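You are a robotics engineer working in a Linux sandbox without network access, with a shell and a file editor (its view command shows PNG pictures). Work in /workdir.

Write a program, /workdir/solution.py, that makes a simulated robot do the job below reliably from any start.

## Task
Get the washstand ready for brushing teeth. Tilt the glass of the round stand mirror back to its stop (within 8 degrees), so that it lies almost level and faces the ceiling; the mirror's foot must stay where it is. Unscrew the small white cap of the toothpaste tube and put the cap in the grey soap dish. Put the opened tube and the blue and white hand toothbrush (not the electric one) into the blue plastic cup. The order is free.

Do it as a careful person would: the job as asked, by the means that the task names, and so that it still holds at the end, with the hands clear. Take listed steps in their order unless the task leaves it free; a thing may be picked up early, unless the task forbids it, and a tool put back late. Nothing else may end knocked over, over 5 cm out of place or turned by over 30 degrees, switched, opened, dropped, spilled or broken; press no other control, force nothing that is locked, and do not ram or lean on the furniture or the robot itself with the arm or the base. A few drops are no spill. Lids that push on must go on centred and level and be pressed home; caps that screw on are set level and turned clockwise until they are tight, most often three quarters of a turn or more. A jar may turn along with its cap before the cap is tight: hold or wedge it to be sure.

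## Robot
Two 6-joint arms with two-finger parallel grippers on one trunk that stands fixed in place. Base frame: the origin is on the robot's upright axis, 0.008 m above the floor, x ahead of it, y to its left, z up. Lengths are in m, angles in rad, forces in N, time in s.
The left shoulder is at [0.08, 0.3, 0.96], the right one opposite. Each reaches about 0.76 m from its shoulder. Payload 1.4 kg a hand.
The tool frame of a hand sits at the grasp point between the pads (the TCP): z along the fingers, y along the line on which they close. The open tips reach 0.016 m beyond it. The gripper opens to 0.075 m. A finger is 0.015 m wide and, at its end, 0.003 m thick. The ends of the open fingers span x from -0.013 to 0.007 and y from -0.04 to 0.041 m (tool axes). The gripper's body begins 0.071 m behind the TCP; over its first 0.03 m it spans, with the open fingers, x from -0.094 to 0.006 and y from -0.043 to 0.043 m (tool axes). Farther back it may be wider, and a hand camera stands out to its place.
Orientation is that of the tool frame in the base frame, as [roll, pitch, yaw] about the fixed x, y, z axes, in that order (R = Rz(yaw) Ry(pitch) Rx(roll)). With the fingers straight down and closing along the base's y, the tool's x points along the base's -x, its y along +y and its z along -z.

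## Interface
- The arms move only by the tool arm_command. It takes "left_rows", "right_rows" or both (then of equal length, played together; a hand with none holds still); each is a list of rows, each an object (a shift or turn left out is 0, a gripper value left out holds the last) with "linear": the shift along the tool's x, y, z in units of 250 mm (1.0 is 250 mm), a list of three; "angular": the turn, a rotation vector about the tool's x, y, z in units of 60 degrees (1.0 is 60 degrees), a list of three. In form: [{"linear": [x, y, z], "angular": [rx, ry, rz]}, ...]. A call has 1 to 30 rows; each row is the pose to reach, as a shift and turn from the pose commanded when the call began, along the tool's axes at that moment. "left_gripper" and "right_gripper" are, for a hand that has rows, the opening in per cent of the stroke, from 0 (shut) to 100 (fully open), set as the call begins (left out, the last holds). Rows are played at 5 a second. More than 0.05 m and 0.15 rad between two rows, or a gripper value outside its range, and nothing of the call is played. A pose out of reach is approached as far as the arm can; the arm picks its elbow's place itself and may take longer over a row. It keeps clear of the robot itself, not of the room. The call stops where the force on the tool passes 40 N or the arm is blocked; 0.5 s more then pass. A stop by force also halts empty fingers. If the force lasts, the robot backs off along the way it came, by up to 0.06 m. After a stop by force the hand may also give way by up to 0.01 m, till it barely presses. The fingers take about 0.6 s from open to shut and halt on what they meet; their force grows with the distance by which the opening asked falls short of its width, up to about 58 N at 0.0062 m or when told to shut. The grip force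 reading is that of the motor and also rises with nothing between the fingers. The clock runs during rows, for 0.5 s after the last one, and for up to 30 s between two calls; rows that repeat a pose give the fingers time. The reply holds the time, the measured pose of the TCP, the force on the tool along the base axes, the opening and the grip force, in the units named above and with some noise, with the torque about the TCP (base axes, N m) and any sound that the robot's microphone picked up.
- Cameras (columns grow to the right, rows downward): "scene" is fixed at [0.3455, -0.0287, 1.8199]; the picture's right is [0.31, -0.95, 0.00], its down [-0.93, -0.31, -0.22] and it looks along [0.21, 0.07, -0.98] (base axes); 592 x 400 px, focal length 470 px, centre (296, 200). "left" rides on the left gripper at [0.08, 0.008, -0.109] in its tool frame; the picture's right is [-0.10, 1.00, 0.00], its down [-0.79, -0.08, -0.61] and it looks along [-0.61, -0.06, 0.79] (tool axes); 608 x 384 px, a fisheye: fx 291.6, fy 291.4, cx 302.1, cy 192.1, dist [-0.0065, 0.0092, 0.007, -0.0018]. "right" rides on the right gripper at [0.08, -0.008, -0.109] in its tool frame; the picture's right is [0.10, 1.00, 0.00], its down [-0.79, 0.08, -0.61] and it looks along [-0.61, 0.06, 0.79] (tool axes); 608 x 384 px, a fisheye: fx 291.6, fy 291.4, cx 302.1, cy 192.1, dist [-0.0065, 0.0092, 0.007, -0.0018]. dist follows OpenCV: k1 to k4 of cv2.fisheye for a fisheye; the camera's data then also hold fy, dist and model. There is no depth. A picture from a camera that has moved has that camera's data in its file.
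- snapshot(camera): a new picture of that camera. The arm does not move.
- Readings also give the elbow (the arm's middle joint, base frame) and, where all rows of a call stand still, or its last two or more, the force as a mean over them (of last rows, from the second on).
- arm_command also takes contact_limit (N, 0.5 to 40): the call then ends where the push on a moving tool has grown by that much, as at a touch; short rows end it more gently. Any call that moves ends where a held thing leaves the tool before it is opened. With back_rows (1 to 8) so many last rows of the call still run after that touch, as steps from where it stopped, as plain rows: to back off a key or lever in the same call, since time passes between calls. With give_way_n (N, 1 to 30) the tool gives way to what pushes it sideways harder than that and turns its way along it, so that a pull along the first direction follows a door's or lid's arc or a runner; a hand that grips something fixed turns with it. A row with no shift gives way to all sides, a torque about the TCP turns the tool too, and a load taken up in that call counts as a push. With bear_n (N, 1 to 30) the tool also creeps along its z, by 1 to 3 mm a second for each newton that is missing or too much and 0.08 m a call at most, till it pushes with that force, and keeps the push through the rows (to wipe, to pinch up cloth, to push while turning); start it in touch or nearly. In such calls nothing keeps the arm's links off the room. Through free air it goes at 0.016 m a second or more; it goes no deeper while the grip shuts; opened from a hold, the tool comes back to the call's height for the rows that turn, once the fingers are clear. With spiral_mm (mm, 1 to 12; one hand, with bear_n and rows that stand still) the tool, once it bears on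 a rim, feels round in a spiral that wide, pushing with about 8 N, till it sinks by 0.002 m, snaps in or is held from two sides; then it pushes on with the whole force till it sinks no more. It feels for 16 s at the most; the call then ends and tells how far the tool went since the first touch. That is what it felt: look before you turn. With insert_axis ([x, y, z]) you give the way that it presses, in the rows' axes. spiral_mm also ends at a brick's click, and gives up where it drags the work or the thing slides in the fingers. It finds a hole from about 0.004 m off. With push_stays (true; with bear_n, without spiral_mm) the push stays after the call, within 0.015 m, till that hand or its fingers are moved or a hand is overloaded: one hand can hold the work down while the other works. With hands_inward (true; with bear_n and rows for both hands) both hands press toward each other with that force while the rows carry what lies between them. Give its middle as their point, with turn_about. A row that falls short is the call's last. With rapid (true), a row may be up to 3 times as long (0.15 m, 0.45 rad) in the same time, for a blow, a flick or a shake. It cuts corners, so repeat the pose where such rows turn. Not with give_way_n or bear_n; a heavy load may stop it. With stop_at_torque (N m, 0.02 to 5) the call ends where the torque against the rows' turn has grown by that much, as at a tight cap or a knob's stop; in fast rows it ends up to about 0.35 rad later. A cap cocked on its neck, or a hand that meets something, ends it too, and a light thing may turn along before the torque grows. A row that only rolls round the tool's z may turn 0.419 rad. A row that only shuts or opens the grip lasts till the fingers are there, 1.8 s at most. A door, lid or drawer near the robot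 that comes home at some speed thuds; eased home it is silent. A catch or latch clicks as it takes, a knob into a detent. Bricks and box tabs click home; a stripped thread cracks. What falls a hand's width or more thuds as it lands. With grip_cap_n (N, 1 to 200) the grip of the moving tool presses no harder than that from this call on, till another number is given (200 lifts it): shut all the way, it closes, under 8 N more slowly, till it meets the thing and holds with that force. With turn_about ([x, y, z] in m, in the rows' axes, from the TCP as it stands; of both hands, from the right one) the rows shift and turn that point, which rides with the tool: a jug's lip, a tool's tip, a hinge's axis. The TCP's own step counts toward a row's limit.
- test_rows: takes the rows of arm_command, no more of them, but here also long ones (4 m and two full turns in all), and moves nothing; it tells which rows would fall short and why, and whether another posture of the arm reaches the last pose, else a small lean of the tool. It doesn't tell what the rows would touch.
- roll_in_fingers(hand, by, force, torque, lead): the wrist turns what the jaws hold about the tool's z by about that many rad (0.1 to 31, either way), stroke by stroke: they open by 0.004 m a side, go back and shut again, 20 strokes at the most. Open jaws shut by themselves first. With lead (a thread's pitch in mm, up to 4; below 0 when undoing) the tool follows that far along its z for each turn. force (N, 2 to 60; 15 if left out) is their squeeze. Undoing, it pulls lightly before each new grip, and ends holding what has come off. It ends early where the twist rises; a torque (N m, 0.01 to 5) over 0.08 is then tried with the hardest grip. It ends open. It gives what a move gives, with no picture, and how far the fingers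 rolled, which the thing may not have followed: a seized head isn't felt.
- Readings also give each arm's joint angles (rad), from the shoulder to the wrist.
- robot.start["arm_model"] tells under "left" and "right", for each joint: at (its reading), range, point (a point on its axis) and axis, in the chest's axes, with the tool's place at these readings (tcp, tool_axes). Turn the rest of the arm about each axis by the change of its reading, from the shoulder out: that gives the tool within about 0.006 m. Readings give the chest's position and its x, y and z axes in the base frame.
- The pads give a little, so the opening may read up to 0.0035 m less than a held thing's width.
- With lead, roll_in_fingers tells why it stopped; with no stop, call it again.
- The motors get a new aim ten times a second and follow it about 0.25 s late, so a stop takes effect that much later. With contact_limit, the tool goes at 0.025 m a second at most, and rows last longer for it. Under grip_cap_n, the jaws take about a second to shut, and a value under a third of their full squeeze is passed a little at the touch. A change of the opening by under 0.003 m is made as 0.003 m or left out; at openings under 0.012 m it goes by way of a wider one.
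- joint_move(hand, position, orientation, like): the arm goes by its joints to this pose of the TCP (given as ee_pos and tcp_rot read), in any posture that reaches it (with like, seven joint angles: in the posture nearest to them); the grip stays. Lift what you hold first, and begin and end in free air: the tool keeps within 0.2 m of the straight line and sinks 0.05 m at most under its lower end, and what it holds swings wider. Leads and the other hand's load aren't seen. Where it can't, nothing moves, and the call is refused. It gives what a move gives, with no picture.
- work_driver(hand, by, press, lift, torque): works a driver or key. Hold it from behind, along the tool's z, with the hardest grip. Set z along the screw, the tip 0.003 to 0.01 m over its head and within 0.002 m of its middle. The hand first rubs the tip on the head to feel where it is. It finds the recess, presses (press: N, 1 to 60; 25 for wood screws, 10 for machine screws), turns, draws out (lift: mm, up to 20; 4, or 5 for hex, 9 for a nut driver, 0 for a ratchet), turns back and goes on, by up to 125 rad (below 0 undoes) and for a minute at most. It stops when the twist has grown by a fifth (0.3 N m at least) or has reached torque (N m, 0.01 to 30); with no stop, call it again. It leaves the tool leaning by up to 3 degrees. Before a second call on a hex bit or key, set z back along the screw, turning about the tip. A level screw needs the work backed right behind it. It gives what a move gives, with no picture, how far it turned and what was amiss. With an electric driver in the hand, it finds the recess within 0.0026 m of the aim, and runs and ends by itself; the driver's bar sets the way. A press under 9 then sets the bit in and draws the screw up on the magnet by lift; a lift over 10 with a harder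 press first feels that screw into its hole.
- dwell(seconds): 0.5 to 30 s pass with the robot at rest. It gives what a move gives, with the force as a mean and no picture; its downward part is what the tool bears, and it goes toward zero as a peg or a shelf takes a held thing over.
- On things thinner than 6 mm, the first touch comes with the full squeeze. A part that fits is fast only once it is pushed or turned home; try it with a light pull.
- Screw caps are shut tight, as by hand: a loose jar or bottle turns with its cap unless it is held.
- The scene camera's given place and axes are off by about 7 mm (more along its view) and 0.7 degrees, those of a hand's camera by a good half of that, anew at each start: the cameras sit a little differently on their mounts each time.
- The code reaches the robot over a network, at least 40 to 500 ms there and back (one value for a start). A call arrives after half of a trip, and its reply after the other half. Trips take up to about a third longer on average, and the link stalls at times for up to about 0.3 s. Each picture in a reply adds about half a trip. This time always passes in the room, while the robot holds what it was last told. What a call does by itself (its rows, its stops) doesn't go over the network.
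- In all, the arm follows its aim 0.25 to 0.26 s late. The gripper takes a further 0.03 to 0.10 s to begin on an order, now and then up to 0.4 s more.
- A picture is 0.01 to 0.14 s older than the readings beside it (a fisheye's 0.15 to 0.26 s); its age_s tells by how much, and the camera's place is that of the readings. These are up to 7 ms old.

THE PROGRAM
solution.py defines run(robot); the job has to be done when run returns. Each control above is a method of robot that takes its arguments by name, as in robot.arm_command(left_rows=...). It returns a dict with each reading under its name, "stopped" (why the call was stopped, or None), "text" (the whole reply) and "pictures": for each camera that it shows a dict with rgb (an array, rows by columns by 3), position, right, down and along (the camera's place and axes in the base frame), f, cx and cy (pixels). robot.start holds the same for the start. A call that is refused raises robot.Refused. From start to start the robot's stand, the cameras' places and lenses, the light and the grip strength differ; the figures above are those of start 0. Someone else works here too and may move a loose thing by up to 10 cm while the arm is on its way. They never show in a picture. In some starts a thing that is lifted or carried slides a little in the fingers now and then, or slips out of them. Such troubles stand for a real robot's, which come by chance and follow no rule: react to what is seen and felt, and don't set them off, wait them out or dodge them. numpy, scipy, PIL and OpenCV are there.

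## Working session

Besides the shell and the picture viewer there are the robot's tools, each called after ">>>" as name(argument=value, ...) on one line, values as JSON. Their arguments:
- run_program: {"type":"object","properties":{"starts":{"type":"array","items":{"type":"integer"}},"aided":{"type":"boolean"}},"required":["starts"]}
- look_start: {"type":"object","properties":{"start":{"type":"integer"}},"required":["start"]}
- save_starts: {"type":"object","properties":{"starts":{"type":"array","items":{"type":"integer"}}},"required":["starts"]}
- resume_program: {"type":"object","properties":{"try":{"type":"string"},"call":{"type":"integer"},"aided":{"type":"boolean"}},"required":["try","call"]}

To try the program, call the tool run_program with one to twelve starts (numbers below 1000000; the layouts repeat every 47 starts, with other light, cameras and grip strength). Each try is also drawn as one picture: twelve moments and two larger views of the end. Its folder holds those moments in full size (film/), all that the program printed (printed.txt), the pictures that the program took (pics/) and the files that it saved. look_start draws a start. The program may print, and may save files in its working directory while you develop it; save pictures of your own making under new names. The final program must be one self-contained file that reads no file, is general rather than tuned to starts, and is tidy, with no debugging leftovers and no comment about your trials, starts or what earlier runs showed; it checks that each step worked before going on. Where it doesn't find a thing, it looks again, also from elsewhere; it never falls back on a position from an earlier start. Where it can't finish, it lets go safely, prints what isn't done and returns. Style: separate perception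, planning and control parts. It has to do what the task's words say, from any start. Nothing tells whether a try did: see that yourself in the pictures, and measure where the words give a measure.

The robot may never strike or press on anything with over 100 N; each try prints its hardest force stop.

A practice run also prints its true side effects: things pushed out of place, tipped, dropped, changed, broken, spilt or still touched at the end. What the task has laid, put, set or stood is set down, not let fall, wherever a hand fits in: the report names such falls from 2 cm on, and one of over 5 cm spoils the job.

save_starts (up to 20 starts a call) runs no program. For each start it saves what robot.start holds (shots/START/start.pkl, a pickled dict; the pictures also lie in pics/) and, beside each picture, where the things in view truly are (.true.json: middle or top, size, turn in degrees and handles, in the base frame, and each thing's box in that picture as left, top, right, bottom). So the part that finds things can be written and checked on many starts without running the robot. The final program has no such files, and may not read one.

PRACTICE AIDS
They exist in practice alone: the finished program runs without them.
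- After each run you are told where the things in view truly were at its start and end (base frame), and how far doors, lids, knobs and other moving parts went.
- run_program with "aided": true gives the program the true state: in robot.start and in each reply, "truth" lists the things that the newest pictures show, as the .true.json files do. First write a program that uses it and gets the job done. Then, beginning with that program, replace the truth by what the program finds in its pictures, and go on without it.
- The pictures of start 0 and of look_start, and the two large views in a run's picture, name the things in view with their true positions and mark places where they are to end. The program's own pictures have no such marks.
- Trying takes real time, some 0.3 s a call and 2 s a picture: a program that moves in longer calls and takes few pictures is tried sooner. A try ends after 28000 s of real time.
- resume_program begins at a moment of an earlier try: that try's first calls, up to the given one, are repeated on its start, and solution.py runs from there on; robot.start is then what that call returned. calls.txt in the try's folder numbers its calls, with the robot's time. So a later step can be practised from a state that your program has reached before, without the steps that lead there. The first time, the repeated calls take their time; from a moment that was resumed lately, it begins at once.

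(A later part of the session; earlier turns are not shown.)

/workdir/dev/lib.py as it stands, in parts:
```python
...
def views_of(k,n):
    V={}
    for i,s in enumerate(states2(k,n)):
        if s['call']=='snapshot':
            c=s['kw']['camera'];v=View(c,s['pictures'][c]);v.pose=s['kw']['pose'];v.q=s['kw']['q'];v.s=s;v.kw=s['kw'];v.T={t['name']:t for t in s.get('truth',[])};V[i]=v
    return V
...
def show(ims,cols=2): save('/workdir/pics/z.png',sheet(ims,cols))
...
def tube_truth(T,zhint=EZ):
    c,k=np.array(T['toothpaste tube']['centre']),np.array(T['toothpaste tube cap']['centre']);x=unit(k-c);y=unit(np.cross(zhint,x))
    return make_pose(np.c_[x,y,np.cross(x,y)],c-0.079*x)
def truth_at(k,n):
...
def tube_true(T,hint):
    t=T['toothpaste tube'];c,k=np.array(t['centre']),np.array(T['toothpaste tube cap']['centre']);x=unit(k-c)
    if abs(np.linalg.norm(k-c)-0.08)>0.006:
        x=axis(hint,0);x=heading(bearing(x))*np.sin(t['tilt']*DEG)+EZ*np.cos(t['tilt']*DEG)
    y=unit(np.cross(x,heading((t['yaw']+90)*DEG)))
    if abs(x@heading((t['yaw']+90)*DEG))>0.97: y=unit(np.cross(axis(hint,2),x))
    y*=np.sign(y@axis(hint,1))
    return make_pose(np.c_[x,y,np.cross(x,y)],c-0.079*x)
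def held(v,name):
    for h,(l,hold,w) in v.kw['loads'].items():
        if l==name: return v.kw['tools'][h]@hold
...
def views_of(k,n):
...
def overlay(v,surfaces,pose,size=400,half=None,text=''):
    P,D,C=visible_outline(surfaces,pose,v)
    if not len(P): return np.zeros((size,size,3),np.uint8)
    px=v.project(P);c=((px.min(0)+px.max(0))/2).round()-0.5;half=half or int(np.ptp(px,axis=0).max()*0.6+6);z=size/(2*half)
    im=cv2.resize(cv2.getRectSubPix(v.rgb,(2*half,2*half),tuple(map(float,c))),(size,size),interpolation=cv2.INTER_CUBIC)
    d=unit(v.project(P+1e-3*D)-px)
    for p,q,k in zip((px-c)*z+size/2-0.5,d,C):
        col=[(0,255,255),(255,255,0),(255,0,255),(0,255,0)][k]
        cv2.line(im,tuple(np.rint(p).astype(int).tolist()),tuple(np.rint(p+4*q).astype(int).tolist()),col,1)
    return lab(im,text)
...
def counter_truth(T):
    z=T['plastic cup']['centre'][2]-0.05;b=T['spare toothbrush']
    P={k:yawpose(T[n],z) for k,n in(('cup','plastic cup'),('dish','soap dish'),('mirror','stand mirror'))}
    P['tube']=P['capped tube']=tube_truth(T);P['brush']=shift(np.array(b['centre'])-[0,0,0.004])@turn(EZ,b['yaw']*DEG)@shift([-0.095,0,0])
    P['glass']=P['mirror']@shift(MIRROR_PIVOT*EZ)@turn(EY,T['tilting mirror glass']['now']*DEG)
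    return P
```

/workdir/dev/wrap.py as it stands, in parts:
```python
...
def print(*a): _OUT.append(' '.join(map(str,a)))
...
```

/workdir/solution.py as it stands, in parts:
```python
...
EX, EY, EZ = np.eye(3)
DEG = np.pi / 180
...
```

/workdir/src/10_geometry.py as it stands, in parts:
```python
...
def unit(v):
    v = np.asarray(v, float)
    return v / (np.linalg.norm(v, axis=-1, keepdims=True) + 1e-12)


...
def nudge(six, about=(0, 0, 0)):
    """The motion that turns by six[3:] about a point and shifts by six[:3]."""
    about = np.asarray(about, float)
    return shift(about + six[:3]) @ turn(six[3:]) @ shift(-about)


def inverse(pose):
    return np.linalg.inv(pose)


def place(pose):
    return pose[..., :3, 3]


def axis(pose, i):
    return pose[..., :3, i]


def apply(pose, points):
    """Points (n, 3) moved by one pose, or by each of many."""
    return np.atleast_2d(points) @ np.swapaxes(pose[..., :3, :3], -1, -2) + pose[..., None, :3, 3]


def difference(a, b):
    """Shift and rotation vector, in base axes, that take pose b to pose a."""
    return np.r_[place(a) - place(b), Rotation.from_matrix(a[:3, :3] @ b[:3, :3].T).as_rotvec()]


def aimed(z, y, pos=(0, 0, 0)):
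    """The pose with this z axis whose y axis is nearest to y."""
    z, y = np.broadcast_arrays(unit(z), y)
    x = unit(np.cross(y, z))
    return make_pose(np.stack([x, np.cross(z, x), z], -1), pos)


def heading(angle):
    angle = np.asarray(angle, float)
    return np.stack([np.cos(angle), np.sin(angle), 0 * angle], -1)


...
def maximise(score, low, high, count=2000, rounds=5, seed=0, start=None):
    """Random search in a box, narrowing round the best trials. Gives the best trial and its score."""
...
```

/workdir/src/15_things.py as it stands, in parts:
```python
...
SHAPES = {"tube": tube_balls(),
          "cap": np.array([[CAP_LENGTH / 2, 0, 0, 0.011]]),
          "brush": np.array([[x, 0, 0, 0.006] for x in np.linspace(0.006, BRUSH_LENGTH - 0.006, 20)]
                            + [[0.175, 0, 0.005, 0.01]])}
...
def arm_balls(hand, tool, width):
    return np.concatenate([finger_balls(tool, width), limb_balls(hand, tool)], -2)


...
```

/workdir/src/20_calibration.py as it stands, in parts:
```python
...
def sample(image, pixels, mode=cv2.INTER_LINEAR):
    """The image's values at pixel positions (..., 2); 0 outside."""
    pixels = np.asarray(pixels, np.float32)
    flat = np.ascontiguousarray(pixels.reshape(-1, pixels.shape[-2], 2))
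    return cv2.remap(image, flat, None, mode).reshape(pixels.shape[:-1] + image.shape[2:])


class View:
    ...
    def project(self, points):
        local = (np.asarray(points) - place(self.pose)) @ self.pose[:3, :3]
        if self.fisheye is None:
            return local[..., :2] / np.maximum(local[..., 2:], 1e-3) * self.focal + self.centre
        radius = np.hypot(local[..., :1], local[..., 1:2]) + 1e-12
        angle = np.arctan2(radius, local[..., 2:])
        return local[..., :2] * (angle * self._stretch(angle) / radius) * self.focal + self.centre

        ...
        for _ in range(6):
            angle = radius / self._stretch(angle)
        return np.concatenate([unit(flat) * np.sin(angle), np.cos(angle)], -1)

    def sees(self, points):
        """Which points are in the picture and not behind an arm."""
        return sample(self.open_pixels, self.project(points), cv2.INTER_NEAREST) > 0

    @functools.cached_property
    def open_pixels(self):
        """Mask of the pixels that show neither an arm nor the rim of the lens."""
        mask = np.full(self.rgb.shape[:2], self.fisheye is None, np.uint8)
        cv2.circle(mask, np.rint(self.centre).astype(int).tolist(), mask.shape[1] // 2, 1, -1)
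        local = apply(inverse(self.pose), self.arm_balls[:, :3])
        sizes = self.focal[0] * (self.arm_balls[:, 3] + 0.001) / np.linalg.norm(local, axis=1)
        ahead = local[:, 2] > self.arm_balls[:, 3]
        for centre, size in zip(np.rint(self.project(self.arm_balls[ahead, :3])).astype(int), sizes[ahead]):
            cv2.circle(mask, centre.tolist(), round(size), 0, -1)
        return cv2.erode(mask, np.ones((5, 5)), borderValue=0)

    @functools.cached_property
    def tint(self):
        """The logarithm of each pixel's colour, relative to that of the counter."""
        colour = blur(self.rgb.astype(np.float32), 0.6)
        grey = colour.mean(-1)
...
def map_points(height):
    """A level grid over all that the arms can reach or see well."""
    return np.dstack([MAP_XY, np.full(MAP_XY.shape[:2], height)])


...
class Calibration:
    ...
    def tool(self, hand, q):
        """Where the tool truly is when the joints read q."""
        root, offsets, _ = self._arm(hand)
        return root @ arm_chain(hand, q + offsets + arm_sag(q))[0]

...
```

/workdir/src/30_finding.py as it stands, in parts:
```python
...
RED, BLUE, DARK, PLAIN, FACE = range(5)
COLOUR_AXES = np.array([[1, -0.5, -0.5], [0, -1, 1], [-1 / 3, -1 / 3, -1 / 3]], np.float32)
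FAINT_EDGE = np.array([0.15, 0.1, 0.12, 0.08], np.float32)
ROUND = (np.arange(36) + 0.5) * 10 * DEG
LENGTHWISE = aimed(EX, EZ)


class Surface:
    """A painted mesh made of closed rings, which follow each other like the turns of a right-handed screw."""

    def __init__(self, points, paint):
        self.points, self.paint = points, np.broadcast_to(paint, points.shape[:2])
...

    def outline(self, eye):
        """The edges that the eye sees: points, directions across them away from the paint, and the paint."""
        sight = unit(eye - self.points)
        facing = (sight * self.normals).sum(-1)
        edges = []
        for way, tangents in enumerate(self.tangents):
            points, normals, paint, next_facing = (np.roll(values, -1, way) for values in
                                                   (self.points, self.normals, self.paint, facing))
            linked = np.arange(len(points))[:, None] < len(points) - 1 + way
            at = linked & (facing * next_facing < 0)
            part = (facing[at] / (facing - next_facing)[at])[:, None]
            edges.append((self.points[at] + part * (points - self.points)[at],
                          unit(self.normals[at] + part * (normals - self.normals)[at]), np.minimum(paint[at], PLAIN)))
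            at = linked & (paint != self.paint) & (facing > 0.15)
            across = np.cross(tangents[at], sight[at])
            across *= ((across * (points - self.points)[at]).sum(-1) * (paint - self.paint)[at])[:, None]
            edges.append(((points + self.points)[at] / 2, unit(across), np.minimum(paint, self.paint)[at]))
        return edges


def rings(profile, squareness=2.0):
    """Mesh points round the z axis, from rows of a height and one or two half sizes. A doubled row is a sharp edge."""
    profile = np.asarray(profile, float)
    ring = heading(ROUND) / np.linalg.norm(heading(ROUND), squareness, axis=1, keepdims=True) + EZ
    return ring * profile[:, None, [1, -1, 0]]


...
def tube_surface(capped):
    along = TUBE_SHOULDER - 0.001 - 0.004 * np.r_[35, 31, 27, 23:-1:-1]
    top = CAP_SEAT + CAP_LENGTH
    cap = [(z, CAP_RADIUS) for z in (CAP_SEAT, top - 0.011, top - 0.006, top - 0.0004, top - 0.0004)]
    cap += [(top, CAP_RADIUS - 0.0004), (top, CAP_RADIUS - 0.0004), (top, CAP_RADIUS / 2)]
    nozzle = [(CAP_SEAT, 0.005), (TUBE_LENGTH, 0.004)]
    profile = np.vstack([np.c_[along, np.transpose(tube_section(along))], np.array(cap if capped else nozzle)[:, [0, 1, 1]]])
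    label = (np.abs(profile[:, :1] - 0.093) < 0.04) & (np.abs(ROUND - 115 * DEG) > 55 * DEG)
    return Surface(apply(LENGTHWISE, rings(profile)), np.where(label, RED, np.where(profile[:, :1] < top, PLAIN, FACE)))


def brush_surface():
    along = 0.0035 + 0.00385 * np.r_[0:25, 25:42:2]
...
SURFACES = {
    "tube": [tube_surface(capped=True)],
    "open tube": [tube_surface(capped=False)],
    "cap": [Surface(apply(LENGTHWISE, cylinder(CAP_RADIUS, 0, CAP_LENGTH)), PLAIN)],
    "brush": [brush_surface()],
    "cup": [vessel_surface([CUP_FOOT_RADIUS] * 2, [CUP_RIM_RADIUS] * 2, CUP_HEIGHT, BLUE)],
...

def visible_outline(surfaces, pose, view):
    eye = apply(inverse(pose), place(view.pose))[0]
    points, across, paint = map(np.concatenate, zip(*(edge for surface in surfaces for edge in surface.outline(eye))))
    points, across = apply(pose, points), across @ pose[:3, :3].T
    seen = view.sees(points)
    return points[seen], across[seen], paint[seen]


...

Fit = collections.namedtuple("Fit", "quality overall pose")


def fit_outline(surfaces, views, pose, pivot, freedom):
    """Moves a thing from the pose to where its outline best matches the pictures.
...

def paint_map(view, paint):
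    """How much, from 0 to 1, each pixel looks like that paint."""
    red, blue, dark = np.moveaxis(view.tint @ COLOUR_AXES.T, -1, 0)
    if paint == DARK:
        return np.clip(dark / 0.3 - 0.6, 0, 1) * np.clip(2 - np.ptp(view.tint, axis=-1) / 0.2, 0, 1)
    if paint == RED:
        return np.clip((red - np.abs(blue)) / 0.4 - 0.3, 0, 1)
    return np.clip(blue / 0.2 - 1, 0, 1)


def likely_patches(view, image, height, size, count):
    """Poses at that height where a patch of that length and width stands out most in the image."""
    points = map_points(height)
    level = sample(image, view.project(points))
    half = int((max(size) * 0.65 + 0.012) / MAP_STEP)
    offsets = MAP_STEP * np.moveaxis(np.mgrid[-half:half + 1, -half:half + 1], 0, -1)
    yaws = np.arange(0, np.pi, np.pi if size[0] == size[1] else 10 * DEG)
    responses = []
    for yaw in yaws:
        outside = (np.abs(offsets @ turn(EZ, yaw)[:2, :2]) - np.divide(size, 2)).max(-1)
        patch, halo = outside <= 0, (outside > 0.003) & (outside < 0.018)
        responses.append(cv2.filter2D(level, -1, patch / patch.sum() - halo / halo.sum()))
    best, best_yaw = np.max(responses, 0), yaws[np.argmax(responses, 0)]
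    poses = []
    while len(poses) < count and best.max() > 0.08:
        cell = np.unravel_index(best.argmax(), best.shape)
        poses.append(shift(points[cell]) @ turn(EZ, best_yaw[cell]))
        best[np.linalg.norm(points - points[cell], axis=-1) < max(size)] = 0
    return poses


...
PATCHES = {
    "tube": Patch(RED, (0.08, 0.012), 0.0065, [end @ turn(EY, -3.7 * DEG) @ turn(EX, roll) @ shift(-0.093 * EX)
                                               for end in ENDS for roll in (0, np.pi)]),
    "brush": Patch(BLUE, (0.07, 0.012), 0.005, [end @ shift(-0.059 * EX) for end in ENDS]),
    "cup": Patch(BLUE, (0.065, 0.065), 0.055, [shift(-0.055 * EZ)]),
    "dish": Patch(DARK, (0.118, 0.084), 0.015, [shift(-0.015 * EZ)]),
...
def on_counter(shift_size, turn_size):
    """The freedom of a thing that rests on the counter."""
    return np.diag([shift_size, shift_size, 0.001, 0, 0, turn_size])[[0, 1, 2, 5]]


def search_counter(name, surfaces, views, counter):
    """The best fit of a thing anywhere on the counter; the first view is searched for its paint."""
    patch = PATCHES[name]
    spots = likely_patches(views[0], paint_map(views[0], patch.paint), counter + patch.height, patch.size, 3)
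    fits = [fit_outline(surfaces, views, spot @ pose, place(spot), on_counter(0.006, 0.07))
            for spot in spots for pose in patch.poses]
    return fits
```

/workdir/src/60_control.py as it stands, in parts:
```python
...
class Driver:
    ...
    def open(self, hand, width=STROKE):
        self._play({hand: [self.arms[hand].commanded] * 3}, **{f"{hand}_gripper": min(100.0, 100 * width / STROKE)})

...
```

View /workdir/pics/z.png

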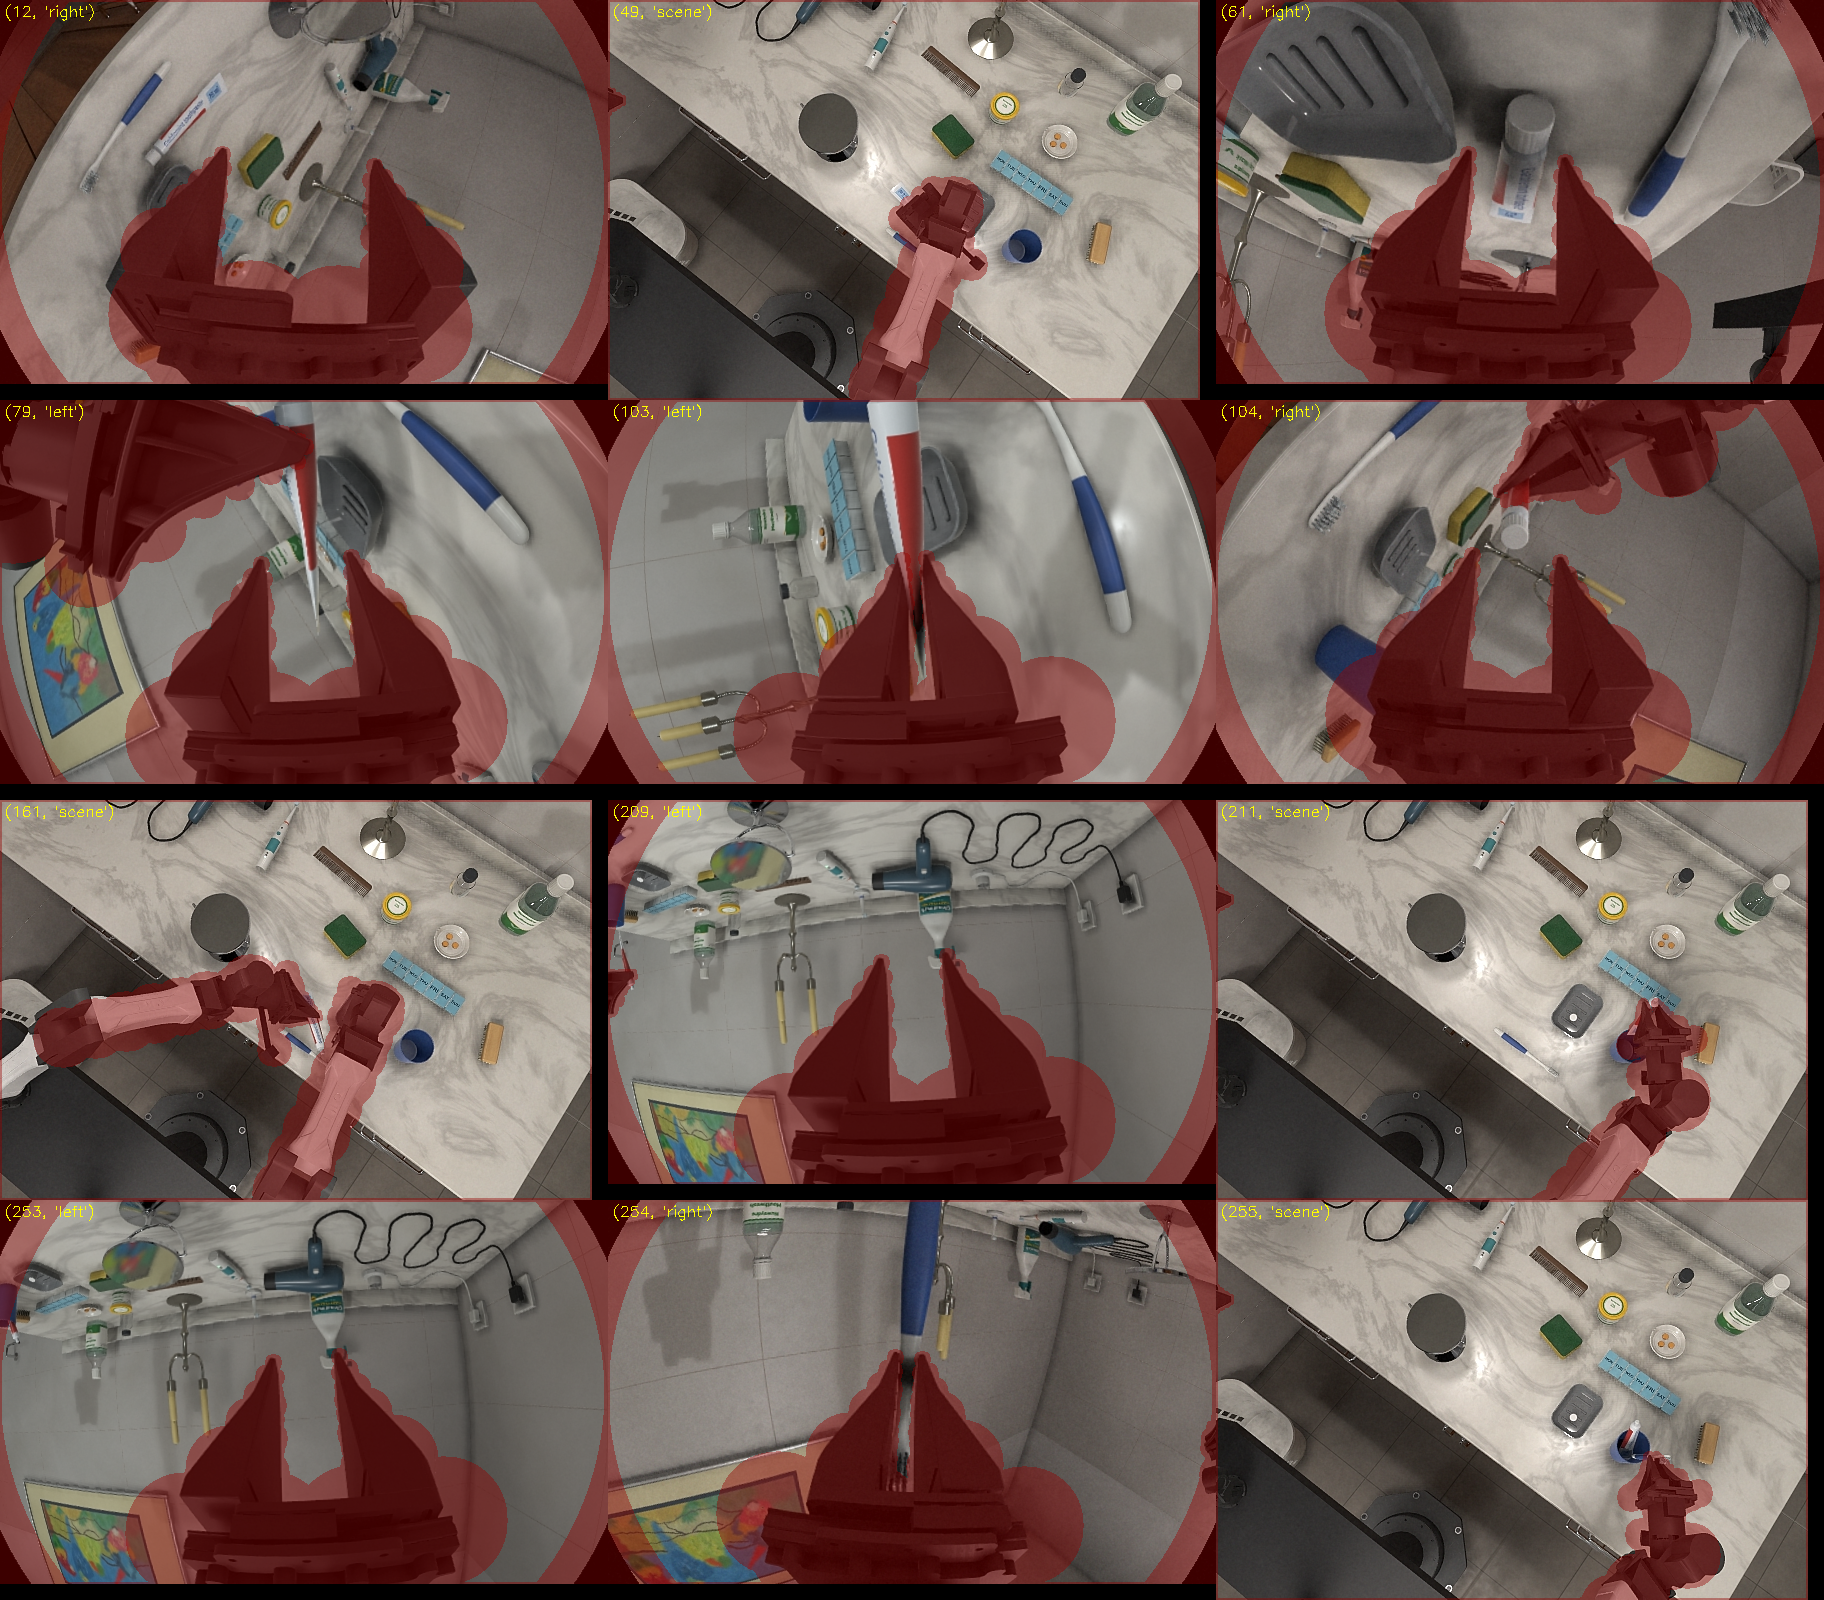

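```bash
cd /workdir; python3 - <<'EOF'
p='src/20_calibration.py';s=open(p).read()
a=s.index('    def sees(self, points):');b=s.index('    @functools.cached_property\n    def tint')
s=s[:a]+'''    def sees(self, points):
        """Which points are in the picture and not behind an arm."""
        distance = np.linalg.norm(points - place(self.pose), axis=-1)
        return distance < sample(self._free_depth, self.project(points), cv2.INTER_NEAREST)

    @functools.cached_property
    def _free_depth(self):
        """How far the sight of each pixel goes before it meets an arm or the rim of the lens."""
        far = 10.0
        depth = np.full(self.rgb.shape[:2], far if self.fisheye is None else 0, np.float32)
        cv2.circle(depth, np.rint(self.centre).astype(int).tolist(), depth.shape[1] // 2, far, -1)
        local = apply(inverse(self.pose), self.arm_balls[:, :3])
        distances, pixels = np.linalg.norm(local, axis=1), np.rint(self.project(self.arm_balls[:, :3])).astype(int)
        for i in np.argsort(-distances):
            radius = self.arm_balls[i, 3] + 0.001
            if local[i, 2] > radius:
                cv2.circle(depth, pixels[i].tolist(), round(self.focal[0] * radius / distances[i]), distances[i] - radius, -1)
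        return cv2.erode(depth, np.ones((5, 5)), borderValue=0)

'''+s[b:]
open(p,'w').write(s)
p='src/30_finding.py';s=open(p).read()
s=s.replace("[0, -1, 1], [-1 / 3","[-0.3, -0.7, 1], [-1 / 3")
s=s.replace("np.r_[35, 31, 27, 23:-1:-1]","np.arange(36)[::-1]")
s=s.replace('''    label = (np.abs(profile[:, :1] - 0.093) < 0.04) & (np.abs(ROUND - 115 * DEG) > 55 * DEG)
    return Surface(apply(LENGTHWISE, rings(profile)), np.where(label, RED, np.where(profile[:, :1] < top, PLAIN, FACE)))
''','''    label = (np.abs(profile[:, :1] - 0.093) < 0.04) & (np.abs(ROUND - 115 * DEG) > 55 * DEG)
    badge = (np.abs(profile[:, :1] - 0.027) < 0.014) & (np.abs(ROUND - 90 * DEG) < 40 * DEG)
    paint = np.select([label, badge, profile[:, :1] < top], [RED, BLUE, PLAIN], FACE)
    return Surface(apply(LENGTHWISE, rings(profile)), paint)
''')
a=s.index('def paint_map');b=s.index('    half = int((max(size)')
s=s[:a]+'''def paint_map(view, paint):
    """How much, from 0 to 1, each pixel looks like that paint."""
    red, green, blue = np.moveaxis(view.tint, -1, 0)
    if paint == RED:
        return np.clip((red - green - 2 * np.abs(blue - green) - 0.03) / 0.25, 0, 1)
    if paint == BLUE:
        return np.clip((blue - green - 0.2) / 0.2, 0, 1)
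    return np.clip((-green - 0.2) / 0.3, 0, 1) * np.clip((0.4 - np.ptp(view.tint, axis=-1)) / 0.2, 0, 1)


def likely_patches(views, images, height, size, count):
    """Poses at that height where a patch of that length and width stands out most in the views' images."""
    points = map_points(height)
    seen = np.array([view.sees(points) for view in views], np.float32)
    level = (seen * [sample(image, view.project(points)) for view, image in zip(views, images)]).sum(0) / (seen.sum(0) + 0.3)
'''+s[b:]
s=s.replace("best.max() > 0.08","best.max() > 0.04")
a=s.index('def search_counter')
s=s[:a]+'''def nearest_views(views, point, count=4):
    """The views that show most detail round the point."""
    around = point + 0.05 * heading(ROUND[::4])
    detail = [view.sees(around).mean() * view.focal[0] / np.linalg.norm(point - place(view.pose)) for view in views]
    return [views[i] for i in np.argsort(detail)[-count:]]


def search_counter(name, surfaces, views, counter):
    """Fits of a thing at the places on the counter where its paint shows."""
    patch = PATCHES[name]
    spots = likely_patches(views, [paint_map(view, patch.paint) for view in views], counter + patch.height, patch.size, 4)
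    return [fit_outline(surfaces, nearest_views(views, place(spot)), spot @ pose, place(spot), on_counter(0.008, 0.07))
            for spot in spots for pose in patch.poses]


'''
open(p,'w').write(s)
EOF
cd dev; cat > tfind2.py <<'EOF'
from lib import *
import sys,time
cv2.setNumThreads(1)
def err(name,f,P):
    m=SHAPES[name][:,:3].mean(0)*[1.6,1,1] if name in SHAPES else np.zeros(3)
    d=apply(inverse(P)@f.pose,m)[0]-m;a=difference(f.pose,P)[5]/DEG
    return '(%4.1f %4.1f %4.1f %4.1f)'%(*d*1000,0 if name=='cup' else (a+90)%180-90)
def test(tag,name,vs,P):
    t=time.time();F=search_counter(name,SURFACES[name],vs,vs[0].cal.counter)
    ok=[f for f in F if np.linalg.norm(place(f.pose)-place(P[name]))<0.012 and f.pose[2,2]>0];bad=[f for f in F if not any(f is g for g in ok)]
    def m(L):
        if not L: return '--'
        f=max(L,key=lambda f:f.quality+f.overall);return '%2d/%2d %s'%(100*f.quality,100*f.overall,err(name,f,P[name]))
    print(tag,name,m(ok),'| bad',m(bad),'%.1fs'%(time.time()-t),flush=True)
if __name__=='__main__':
  for k,n in((7,4),(7,0),(7,3),(6,1)):
    V=views_of(k,n);A=truth_at(k,n)
    vs=[v for i,v in V.items() if i<28];P=counter_truth(A[min(A)])
    for name in PATCHES: test(n,name,vs,P)
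    i=min(i for i,v in V.items() if i>44 and v.camera=='right' and np.linalg.norm(place(v.pose)-place(P['tube']))<0.35);test((n,i),'tube',[V[i]],P)
    i=min(j for j,v in V.items() if j>i and v.camera=='right');test((n,i),'tube',[V[i]],P)
EOF
python3 tfind2.py
```

```text
4 tube 44/49 (-0.9  0.9 -0.8  0.5) | bad 28/43 (-0.9  0.8 -1.4 -11.6) 1.7s
4 brush 73/65 ( 0.9 -1.5 -0.0 -0.7) | bad 64/51 (-196.8 -1.0 -0.0  0.6) 1.4s
4 cup 72/72 ( 0.7 -0.1 -0.2  0.0) | bad 23/23 (35.6 -22.9 -0.6  0.0) 0.9s
4 dish 47/47 (-0.2  0.5  0.2 -0.8) | bad 28/28 (338.3 555.0  0.9 15.9) 1.4s
4 mirror 47/47 ( 0.7  1.3  0.1 -0.9) | bad 38/38 (461.8 -153.5  1.3  3.0) 1.7s
(4, 48) tube 47/48 (-0.2 -0.7 -0.2  0.5) | bad 29/42 ( 2.2 -1.1  0.6 -11.6) 0.5s
(4, 61) tube 32/45 ( 0.2 -0.0  0.1  0.3) | bad 39/45 (-599.8 346.3 37.8 -2.6) 0.5s
0 tube 42/48 (-0.1 -0.6 -0.7 -0.3) | bad 27/42 ( 0.1 -1.0 -0.6 11.5) 1.6s
0 brush 71/60 ( 1.1 -1.6  0.1 -0.2) | bad 63/49 (-196.4 -2.8  0.1  1.2) 1.3s
0 cup 69/69 (-0.2 -0.4 -0.9  0.0) | bad 13/13 (-37.8  7.5 -0.2  0.0) 0.8s
0 dish 54/54 (-0.6  0.0 -0.8  0.1) | bad 34/34 (400.6 217.4 -0.0 -81.4) 1.3s
0 mirror 55/55 ( 1.0  0.8 -0.6  0.8) | bad 36/36 (464.9 -151.3  0.8 -3.6) 1.7s
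(0, 55) tube -- | bad 26/42 (571.9 268.4 -36.9 40.9) 0.7s
(0, 59) tube -- | bad 27/59 (-638.2 364.5 40.5 11.1) 0.5s
3 tube 37/45 (-1.8  0.5 -1.3  0.6) | bad 23/40 (-1.4  0.1 -1.7 -11.6) 1.5s
3 brush 68/60 ( 0.6  0.2 -0.4  0.1) | bad 62/49 (-197.1 -2.1 -0.5  1.4) 1.3s
3 cup 66/66 ( 3.6  0.5 -1.8  0.0) | bad 13/13 (61.9 -14.7 -0.9  0.0) 0.9s
3 dish 54/54 ( 1.1  1.2 -1.7  1.1) | bad 34/34 (400.1 221.6 -0.2 -79.9) 1.4s
3 mirror 55/55 ( 0.1  1.6 -1.3  0.7) | bad 33/33 (464.3 -143.7  0.4 -3.2) 1.7s
(3, 55) tube  8/36 (-4.3  2.1 -1.0  0.4) | bad 23/39 (-616.0 359.1 38.5 -3.3) 0.5s
(3, 59) tube -- | bad 27/40 (-594.0 357.3 36.2 -21.2) 0.6s
1 tube 43/49 ( 0.9 -0.5  1.6  0.3) | bad 28/43 ( 1.0 -0.9  1.8 -11.6) 1.5s
1 brush 73/64 ( 1.1 -0.5  1.9  0.0) | bad 63/52 (-196.7 -2.6  2.0  1.3) 1.3s
1 cup 72/72 (-1.5  0.7  1.1  0.0) | bad 18/18 (45.9 -26.7  2.1  0.0) 0.8s
1 dish 52/52 (-1.9 -0.0  2.0 -0.1) | bad 32/32 (397.9 221.2  2.4 82.0) 1.3s
1 mirror 54/54 (-0.3 -1.4  0.9  0.2) | bad 37/37 (461.1 -152.0  3.2 24.3) 1.7s
(1, 61) tube 46/48 ( 1.4 -0.3  2.3  0.1) | bad 31/42 ( 1.2 -0.6  2.3 -11.6) 0.4s
(1, 75) tube 34/44 (-0.6 -1.0  1.4  0.1) | bad 21/41 ( 2.4 -1.2  2.3 -11.6) 0.4s
```

```bash
cd /workdir/dev; python3 -c "
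from lib import *
ims=[]
for k,n,ii in [(7,0,[55,59]),(7,3,[55,59]),(7,4,[48,61]),(6,1,[61,75])]:
  V=views_of(k,n);A=truth_at(k,n)
  for i in ii: ims.append(overlay(V[i],SURFACES['tube'],counter_truth(A[i])['tube'],size=500,text=(n,i)))
show(ims,4)
"
```

```text
(no output)
```

View /workdir/pics/z.png

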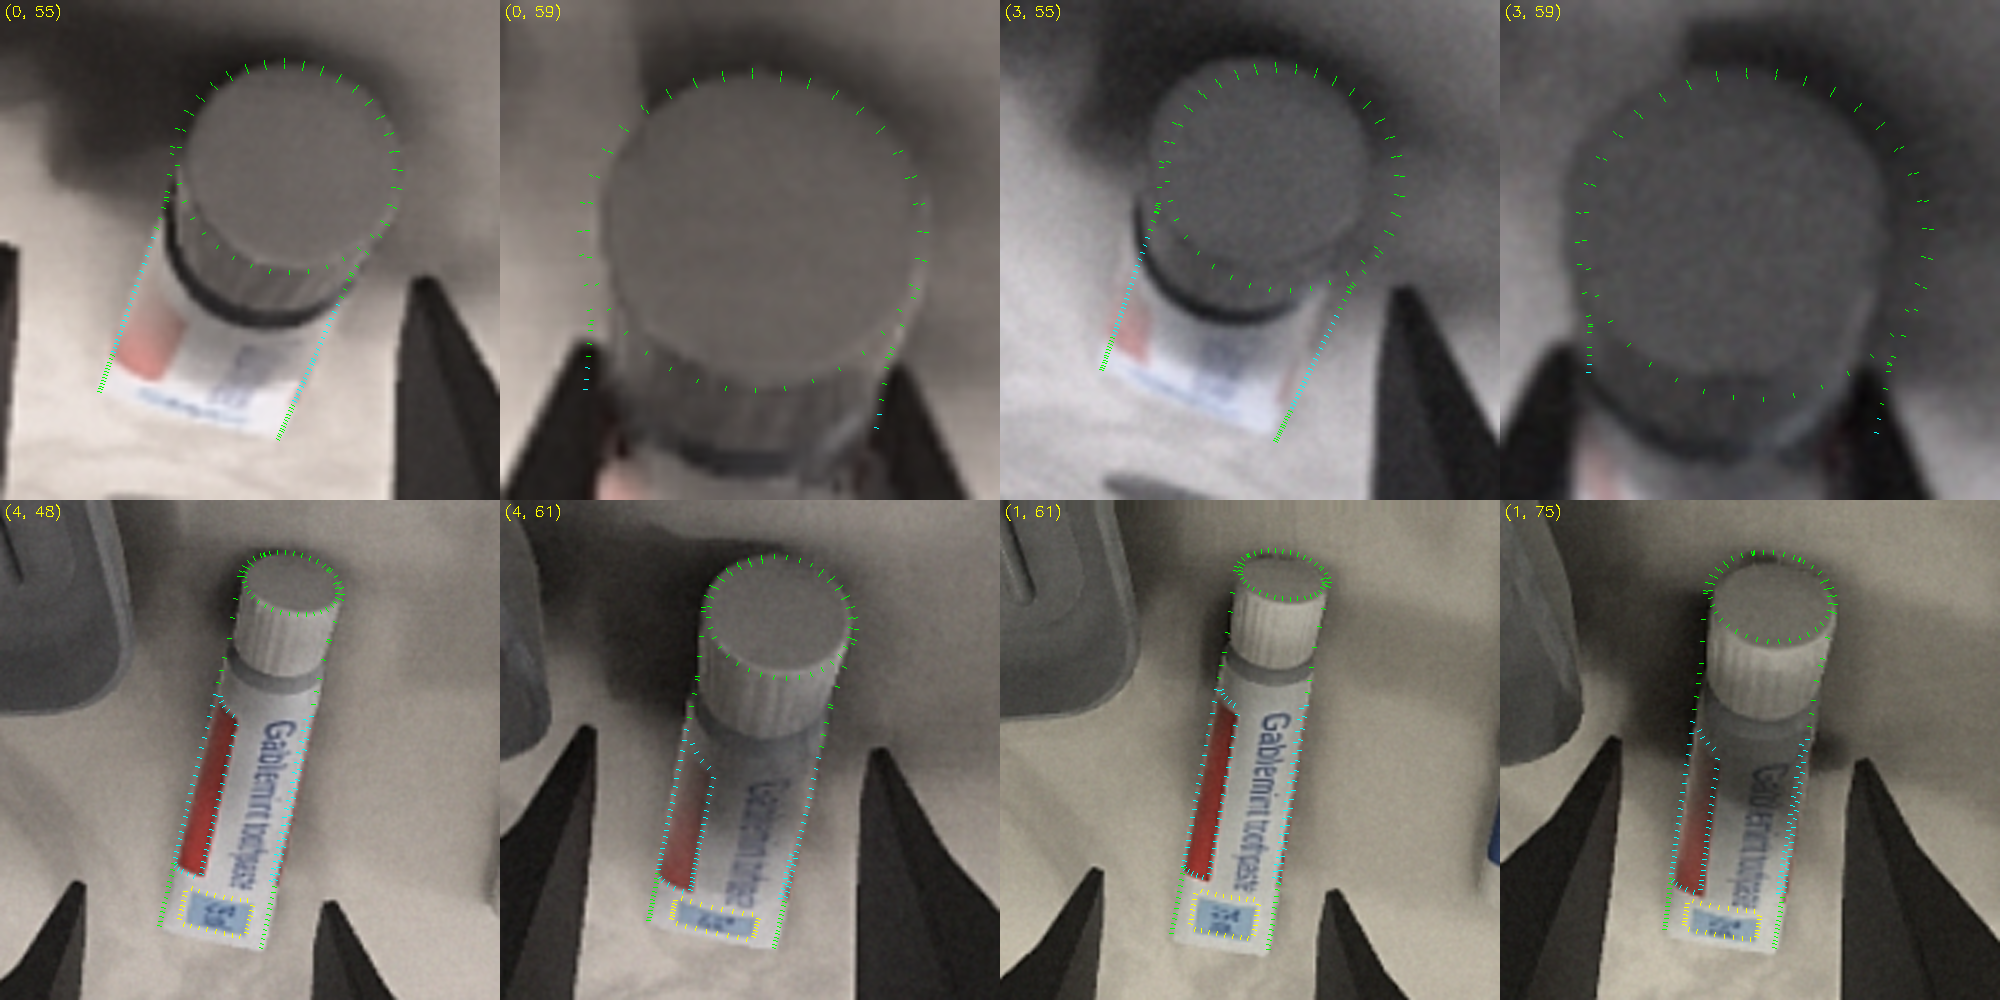

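```bash
cd /workdir; python3 - <<'EOF'
p='src/30_finding.py';s=open(p).read()
a=s.index('    def outline(self, eye)');b=s.index('def rings')
s=s[:a]+'''    def outline(self, eye):
        """The edges that the eye sees, where the surface turns away and where its paint changes."""
        sight = unit(eye - self.points)
        facing = (sight * self.normals).sum(-1)
        for way, tangents in enumerate(self.tangents):
            points, normals, paint, next_facing = (np.roll(values, -1, way) for values in
                                                   (self.points, self.normals, self.paint, facing))
            linked = np.arange(len(points))[:, None] < len(points) - 1 + way
            across = np.cross(tangents, sight) / 2
            length = np.linalg.norm(across, axis=-1)
            at = linked & (facing * next_facing < 0)
            part = (facing[at] / (facing - next_facing)[at])[:, None]
            yield Outline(self.points[at] + part * (points - self.points)[at],
                          unit(self.normals[at] + part * (normals - self.normals)[at]),
                          np.minimum(paint[at], PLAIN), length[at])
            at = linked & (paint != self.paint) & (facing > 0.15)
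            outward = (across * (points - self.points)).sum(-1) * (paint - self.paint)
            yield Outline((points + self.points)[at] / 2, unit(across[at]) * np.sign(outward[at, None]),
                          np.minimum(paint, self.paint)[at], length[at])


'''+s[b:]
s=s.replace('''LENGTHWISE = aimed(EX, EZ)
''','''LENGTHWISE = aimed(EX, EZ)

# Short pieces of edge: their middles, the directions across them and off the paint, the paint and their lengths.
Outline = collections.namedtuple("Outline", "points across paint length")
# A pose, and how much of the outline was found there, from 0 to 1: of its most telling paint, and of all of it.
Fit = collections.namedtuple("Fit", "pose quality overall")
''').replace('''Fit = collections.namedtuple("Fit", "quality overall pose")


''','')
a=s.index('def visible_outline');b=s.index('def paint_map')
s=s[:a]+'''def visible_outline(surfaces, pose, view, above=0.0):
    eye = apply(inverse(pose), place(view.pose))[0]
    local = Outline(*map(np.concatenate, zip(*(part for surface in surfaces for part in surface.outline(eye)))))
    outline = local._replace(points=apply(pose, local.points), across=local.across @ pose[:3, :3].T)
    seen = view.sees(outline.points) & (outline.points[:, 2] > above)
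    return Outline(*(values[seen] for values in outline))


def edge_strengths(view, outline, offsets):
    """How clearly, from 0 to 1, the picture shows each piece's kind of edge at each offset across it."""
    points, across, paint = outline.points[:, None], outline.across[:, None], outline.paint[:, None]
    sight = points - place(view.pose)
    pixel = np.linalg.norm(sight, axis=-1, keepdims=True) / view.focal[0]
    half = np.maximum(1.1 * pixel, max(0.0006, 1.5 * (offsets[1] - offsets[0])))
    lines = points + offsets[:, None] * across + np.multiply.outer([-1, 0, 1], half * np.cross(unit(sight), across))
    inner, outer = (sample(view.tint, view.project(lines + side * half * across)).mean(0) for side in (-1, 1))
    contrasts = [*np.moveaxis((inner - outer) @ COLOUR_AXES.T, -1, 0), np.sqrt(((inner - outer)**2).mean(-1))]
    contrast = cv2.GaussianBlur(np.maximum(np.choose(paint, contrasts), 0), (9, 1), 1.5)
    return contrast / (cv2.dilate(contrast, np.ones((1, 15))) + FAINT_EDGE[paint])


def fit_outline(surfaces, views, pose, pivot, freedom, above=0.0):
    """Moves a thing from the pose to where its outline above that height best matches the pictures.

    Each row of freedom is a likely motion about the pivot, as nudge takes it.
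    """
    steps, amounts = np.arange(-40, 41), np.zeros(len(freedom))
    for span in (3.0, 1.2, 0.5, 0.2):
        motion = amounts @ freedom
        outlines = {view: visible_outline(surfaces, nudge(motion, pivot) @ pose, view, above) for view in views}
        points, across, paint, length = map(np.concatenate, zip(*outlines.values()))
        if not len(points):
            return Fit(pose, 0.0, 0.0)
        follow = np.c_[across, np.cross(points - pivot - motion[:3], across)] @ freedom.T
        step = np.clip(span * np.linalg.norm(follow, axis=1).max() / steps[-1], 0.00025, 0.0012)
        strengths = np.concatenate([edge_strengths(view, outline, step * steps)
                                    for view, outline in outlines.items() if len(outline.points)])

        def found(trials):
            at = (trials - amounts) @ follow.T / step - steps[0]
            return length * sample(strengths, np.stack(np.broadcast_arrays(at, np.arange(len(points))), -1))

        def score(trials):
            return found(trials) @ np.where(paint == PLAIN, 200, 300) - 0.5 * (trials**2).sum(1)

        best, _ = maximise(score, amounts - span, amounts + span, 300 * len(freedom), rounds=6, start=amounts)
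        matched, amounts = found(best[None])[0], best
    telling = paint == min(surface.paint.min() for surface in surfaces)
    return Fit(nudge(amounts @ freedom, pivot) @ pose, matched[telling].sum() / max(0.1, length[telling].sum()),
               matched.sum() / max(0.1, length.sum()))


'''+s[b:]
s+='''def in_fingers(tool, load):
    """The freedom of a long thing between the pads: it may slide along them, swivel and roll."""
    x, y, z = tool[:3, :3].T
    shifts = np.array([0.005 * x, 0.001 * y, 0.005 * z])
    turns = np.array([0.07 * y, 0.08 * axis(load, 0), 0.02 * np.cross(y, axis(load, 0))])
    return np.block([[shifts, 0 * shifts], [0 * turns, turns]])


'''
open(p,'w').write(s)
EOF
cd dev; sed -i 's/P,D,C=visible_outline/P,D,C,_=visible_outline/' lib.py; cat > thold.py <<'EOF'
from lib import *
import sys,time
cv2.setNumThreads(1)
rng=np.random.default_rng(0)
for k,n in((7,4),(7,0),(7,3)):
    V=views_of(k,n);A=truth_at(k,n)
    for i,v in V.items():
        if v.camera=='left' and i+1 in V and i+2 in V and held(v,'tube') is not None and i<215:
            H=held(v,'tube');h=[h for h,l in v.kw['loads'].items() if l[0]=='tube'][0];tool=v.kw['tools'][h];P=tube_true(A[i],H);vs=[v,V[i+1],V[i+2]];E=[];Q=[]
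            for j in range(6):
                fr=in_fingers(tool,H);H2=nudge((rng.uniform(-2,2,6)*(j>0))@fr,place(tool))@H
                f=fit_outline(SURFACES['tube' if np.linalg.norm(np.subtract(A[i]['toothpaste tube']['centre'],A[i]['toothpaste tube cap']['centre']))<0.086 else 'open tube'],vs,H2,place(tool),fr);m=np.array([[0.079,0,0],[0.158,0,0]])
                E.append((apply(inverse(P)@f.pose,m)-m).ravel()*1000);Q.append(f[1:])
            E=np.array(E);print(n,i,h,E[0].round(1),'spread',np.abs(E-E[0]).max(0).round(1),np.round(Q[0],2),np.min(Q,0).round(2),flush=True)
EOF
export OMP_NUM_THREADS=1 OPENBLAS_NUM_THREADS=1; (python3 tfind2.py > /tmp/a.txt 2>&1 &); python3 thold.py; sleep 10; cut -c1-75 /tmp/a.txt
```

```text
4 79 right [-0.4  0.5 -0.4 -0.4  0.5 -0.2] spread [0.2 0.3 0.4 0.2 0.2 0.1] [0.49 0.5 ] [0.49 0.48]
4 92 left [0.5 0.4 1.  0.5 0.3 1.2] spread [0.2 0.1 0.6 0.2 0.2 0.5] [0.49 0.51] [0.48 0.5 ]
4 103 left [-0.6 -0.4  0.9 -0.6  0.1  0.5] spread [0.2 0.8 0.9 0.2 0.1 0.3] [0.46 0.52] [0.45 0.52]
4 112 left [-0.7 -1.1  0.3 -0.7  0.5  1.4] spread [0.3 1.1 0.7 0.4 0.4 0.4] [0.47 0.54] [0.46 0.52]
4 150 left [ 0.3 -1.1 -0.7  0.3 -2.   0.2] spread [6.  2.6 1.1 6.  2.  0.3] [0.43 0.47] [0.35 0.45]
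4 187 left [ 0.9  0.3 -0.1  0.9 -0.5  0.7] spread [0.2 0.  0.3 0.2 0.1 0.2] [0.51 0.53] [0.5  0.52]
4 202 right [-1.1 -0.5  0.4 -1.1  0.5 -0. ] spread [0.3 0.1 0.  0.4 0.7 0.7] [0.46 0.46] [0.44 0.44]
4 209 right [-1.5 -1.1  2.1 -1.5 -0.1  1.6] spread [0.7 0.2 0.6 0.9 1.  4.2] [0.53 0.52] [0.5  0.51]
0 76 right [-0.8 -2.   0.6 -0.8 -1.   0.2] spread [1.6 0.9 0.3 1.5 4.9 0.7] [0.46 0.51] [0.45 0.4 ]
0 92 left [ 0.8  0.2  0.2  0.8 -0.3 -0.2] spread [6.7 0.2 0.6 6.7 0.3 0.2] [0.4  0.43] [0.33 0.34]
0 103 left [-2.5 -3.9  4.2 -2.6 -0.3  1.3] spread [10.3  9.2  2.  10.3  9.1  3.2] [0.32 0.42] [0.2  0.38]
0 113 left [-0.2 -0.2  0.2 -0.2  0.8  1.1] spread [ 6.9  7.3  2.4  6.9 12.9  4.2] [0.3  0.43] [0.26 0.37]
0 144 left [ 2.8 -1.7  1.3  2.8 -0.4 -0.6] spread [7.3 4.9 2.9 7.4 7.9 6.2] [0.23 0.45] [0.22 0.32]
0 171 left [ 1.1  0.3  0.7  1.  -0.9  2.5] spread [ 0.3  0.7  3.9  0.3  1.2 10. ] [0.53 0.52] [0.29 0.38]
0 183 right [ 0.7 -0.3  1.   0.7 -0.4 -0. ] spread [0.3 0.1 0.2 0.3 0.6 0.6] [0.4  0.42] [0.39 0.41]
0 195 right [-0.6 -0.6  2.4 -0.6 -1.2  2.2] spread [5.6 0.3 0.3 5.6 0.5 1.1] [0.52 0.54] [0.49 0.48]
0 204 right [ 3.6 -0.4  2.1  3.6 -0.2  2.5] spread [4.7 1.6 3.9 4.7 1.7 7.5] [0.09 0.25] [0.09 0.24]
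3 70 right [ 0.3 -1.8  0.   0.3 -3.3  0.3] spread [0.9 2.  1.1 0.9 4.2 1.5] [0.41 0.39] [0.38 0.38]
3 84 left [-1.2  1.6  1.  -1.2  2.2 -0.1] spread [9.1 8.1 1.6 8.2 7.5 1.8] [0.42 0.37] [0.3  0.32]
3 101 left [-1.8  0.8  1.2 -1.8  0.3  0.3] spread [0.3 1.  0.4 0.3 0.3 0.4] [0.48 0.52] [0.47 0.51]
3 112 left [-1.   0.4 -0.6 -1.   0.1  1. ] spread [3.4 0.5 0.6 3.4 1.1 0.4] [0.5  0.53] [0.48 0.51]
4 tube 43/50 (-0.9  0.9 -0.8  0.5) | bad 25/42 (-0.6  0.4 -0.8 -11.6) 1.8s
4 brush 74/63 ( 0.7 -1.6 -0.3 -0.8) | bad 64/47 (-196.9 -1.2 -0.0  0.7) 1.4
4 cup 73/73 ( 0.6 -0.1 -0.2  0.0) | bad 21/21 (33.1 -21.1 -0.3  0.0) 0.9s
4 dish 50/50 (-0.2  0.6  0.3 -0.8) | bad 32/32 (345.1 556.3 -0.1 12.1) 1.4s
4 mirror 46/46 ( 0.7  1.3  0.0 -1.2) | bad 38/38 (461.0 -153.5  1.9  5.6) 2
(4, 48) tube 47/48 (-0.3 -0.6 -0.3  0.5) | bad 27/39 ( 0.2 -0.7 -0.2 -11.6)
(4, 61) tube 19/50 ( 0.5 -0.0  0.2  0.4) | bad  3/56 (-549.4 338.5 34.5 11.
0 tube 42/47 ( 0.0 -0.6 -0.5 -0.2) | bad 26/41 ( 0.3 -0.8 -0.8 11.5) 1.6s
0 brush 71/58 ( 1.3 -1.8  0.3 -0.3) | bad 63/44 (-196.5 -2.8 -0.0  1.2) 1.4
0 cup 71/71 ( 0.0 -0.4 -1.3  0.0) | bad 14/14 (-29.8  5.4  0.4  0.0) 0.9s
0 dish 57/57 (-0.7  0.1 -0.8  0.1) | bad 35/35 (398.4 233.6  0.0 -81.6) 1.3
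0 mirror 54/54 ( 1.3  0.9 -0.8  0.9) | bad 36/36 (463.8 -150.6  1.6 -4.8) 1
(0, 55) tube -- | bad  0/56 (599.3 291.2 -38.2 32.9) 0.8s
(0, 59) tube -- | bad  3/57 (-560.7 340.5 35.6 -29.4) 0.6s
3 tube 37/45 (-1.8  0.5 -1.2  0.6) | bad 22/39 (-1.4  0.2 -1.6 -11.6) 1.7s
3 brush 68/58 ( 0.5  0.0 -0.3  0.0) | bad 62/45 (-197.2 -1.9 -0.6  1.4) 1.5
```

```bash
cd /workdir/dev; python3 -c "
from lib import *
ims=[]
for k,n,ii in [(7,0,[103,113,144]),(7,3,[70,84])]:
  V=views_of(k,n);A=truth_at(k,n)
  for i in ii:
    for j in range(3): ims.append(overlay(V[i+j],SURFACES['tube'],tube_true(A[i],held(V[i],'tube')),size=400,text=(n,i+j)))
show([ims[3*c+r] for r in range(3) for c in range(5)],5)
"
```

```text
(no output)
```

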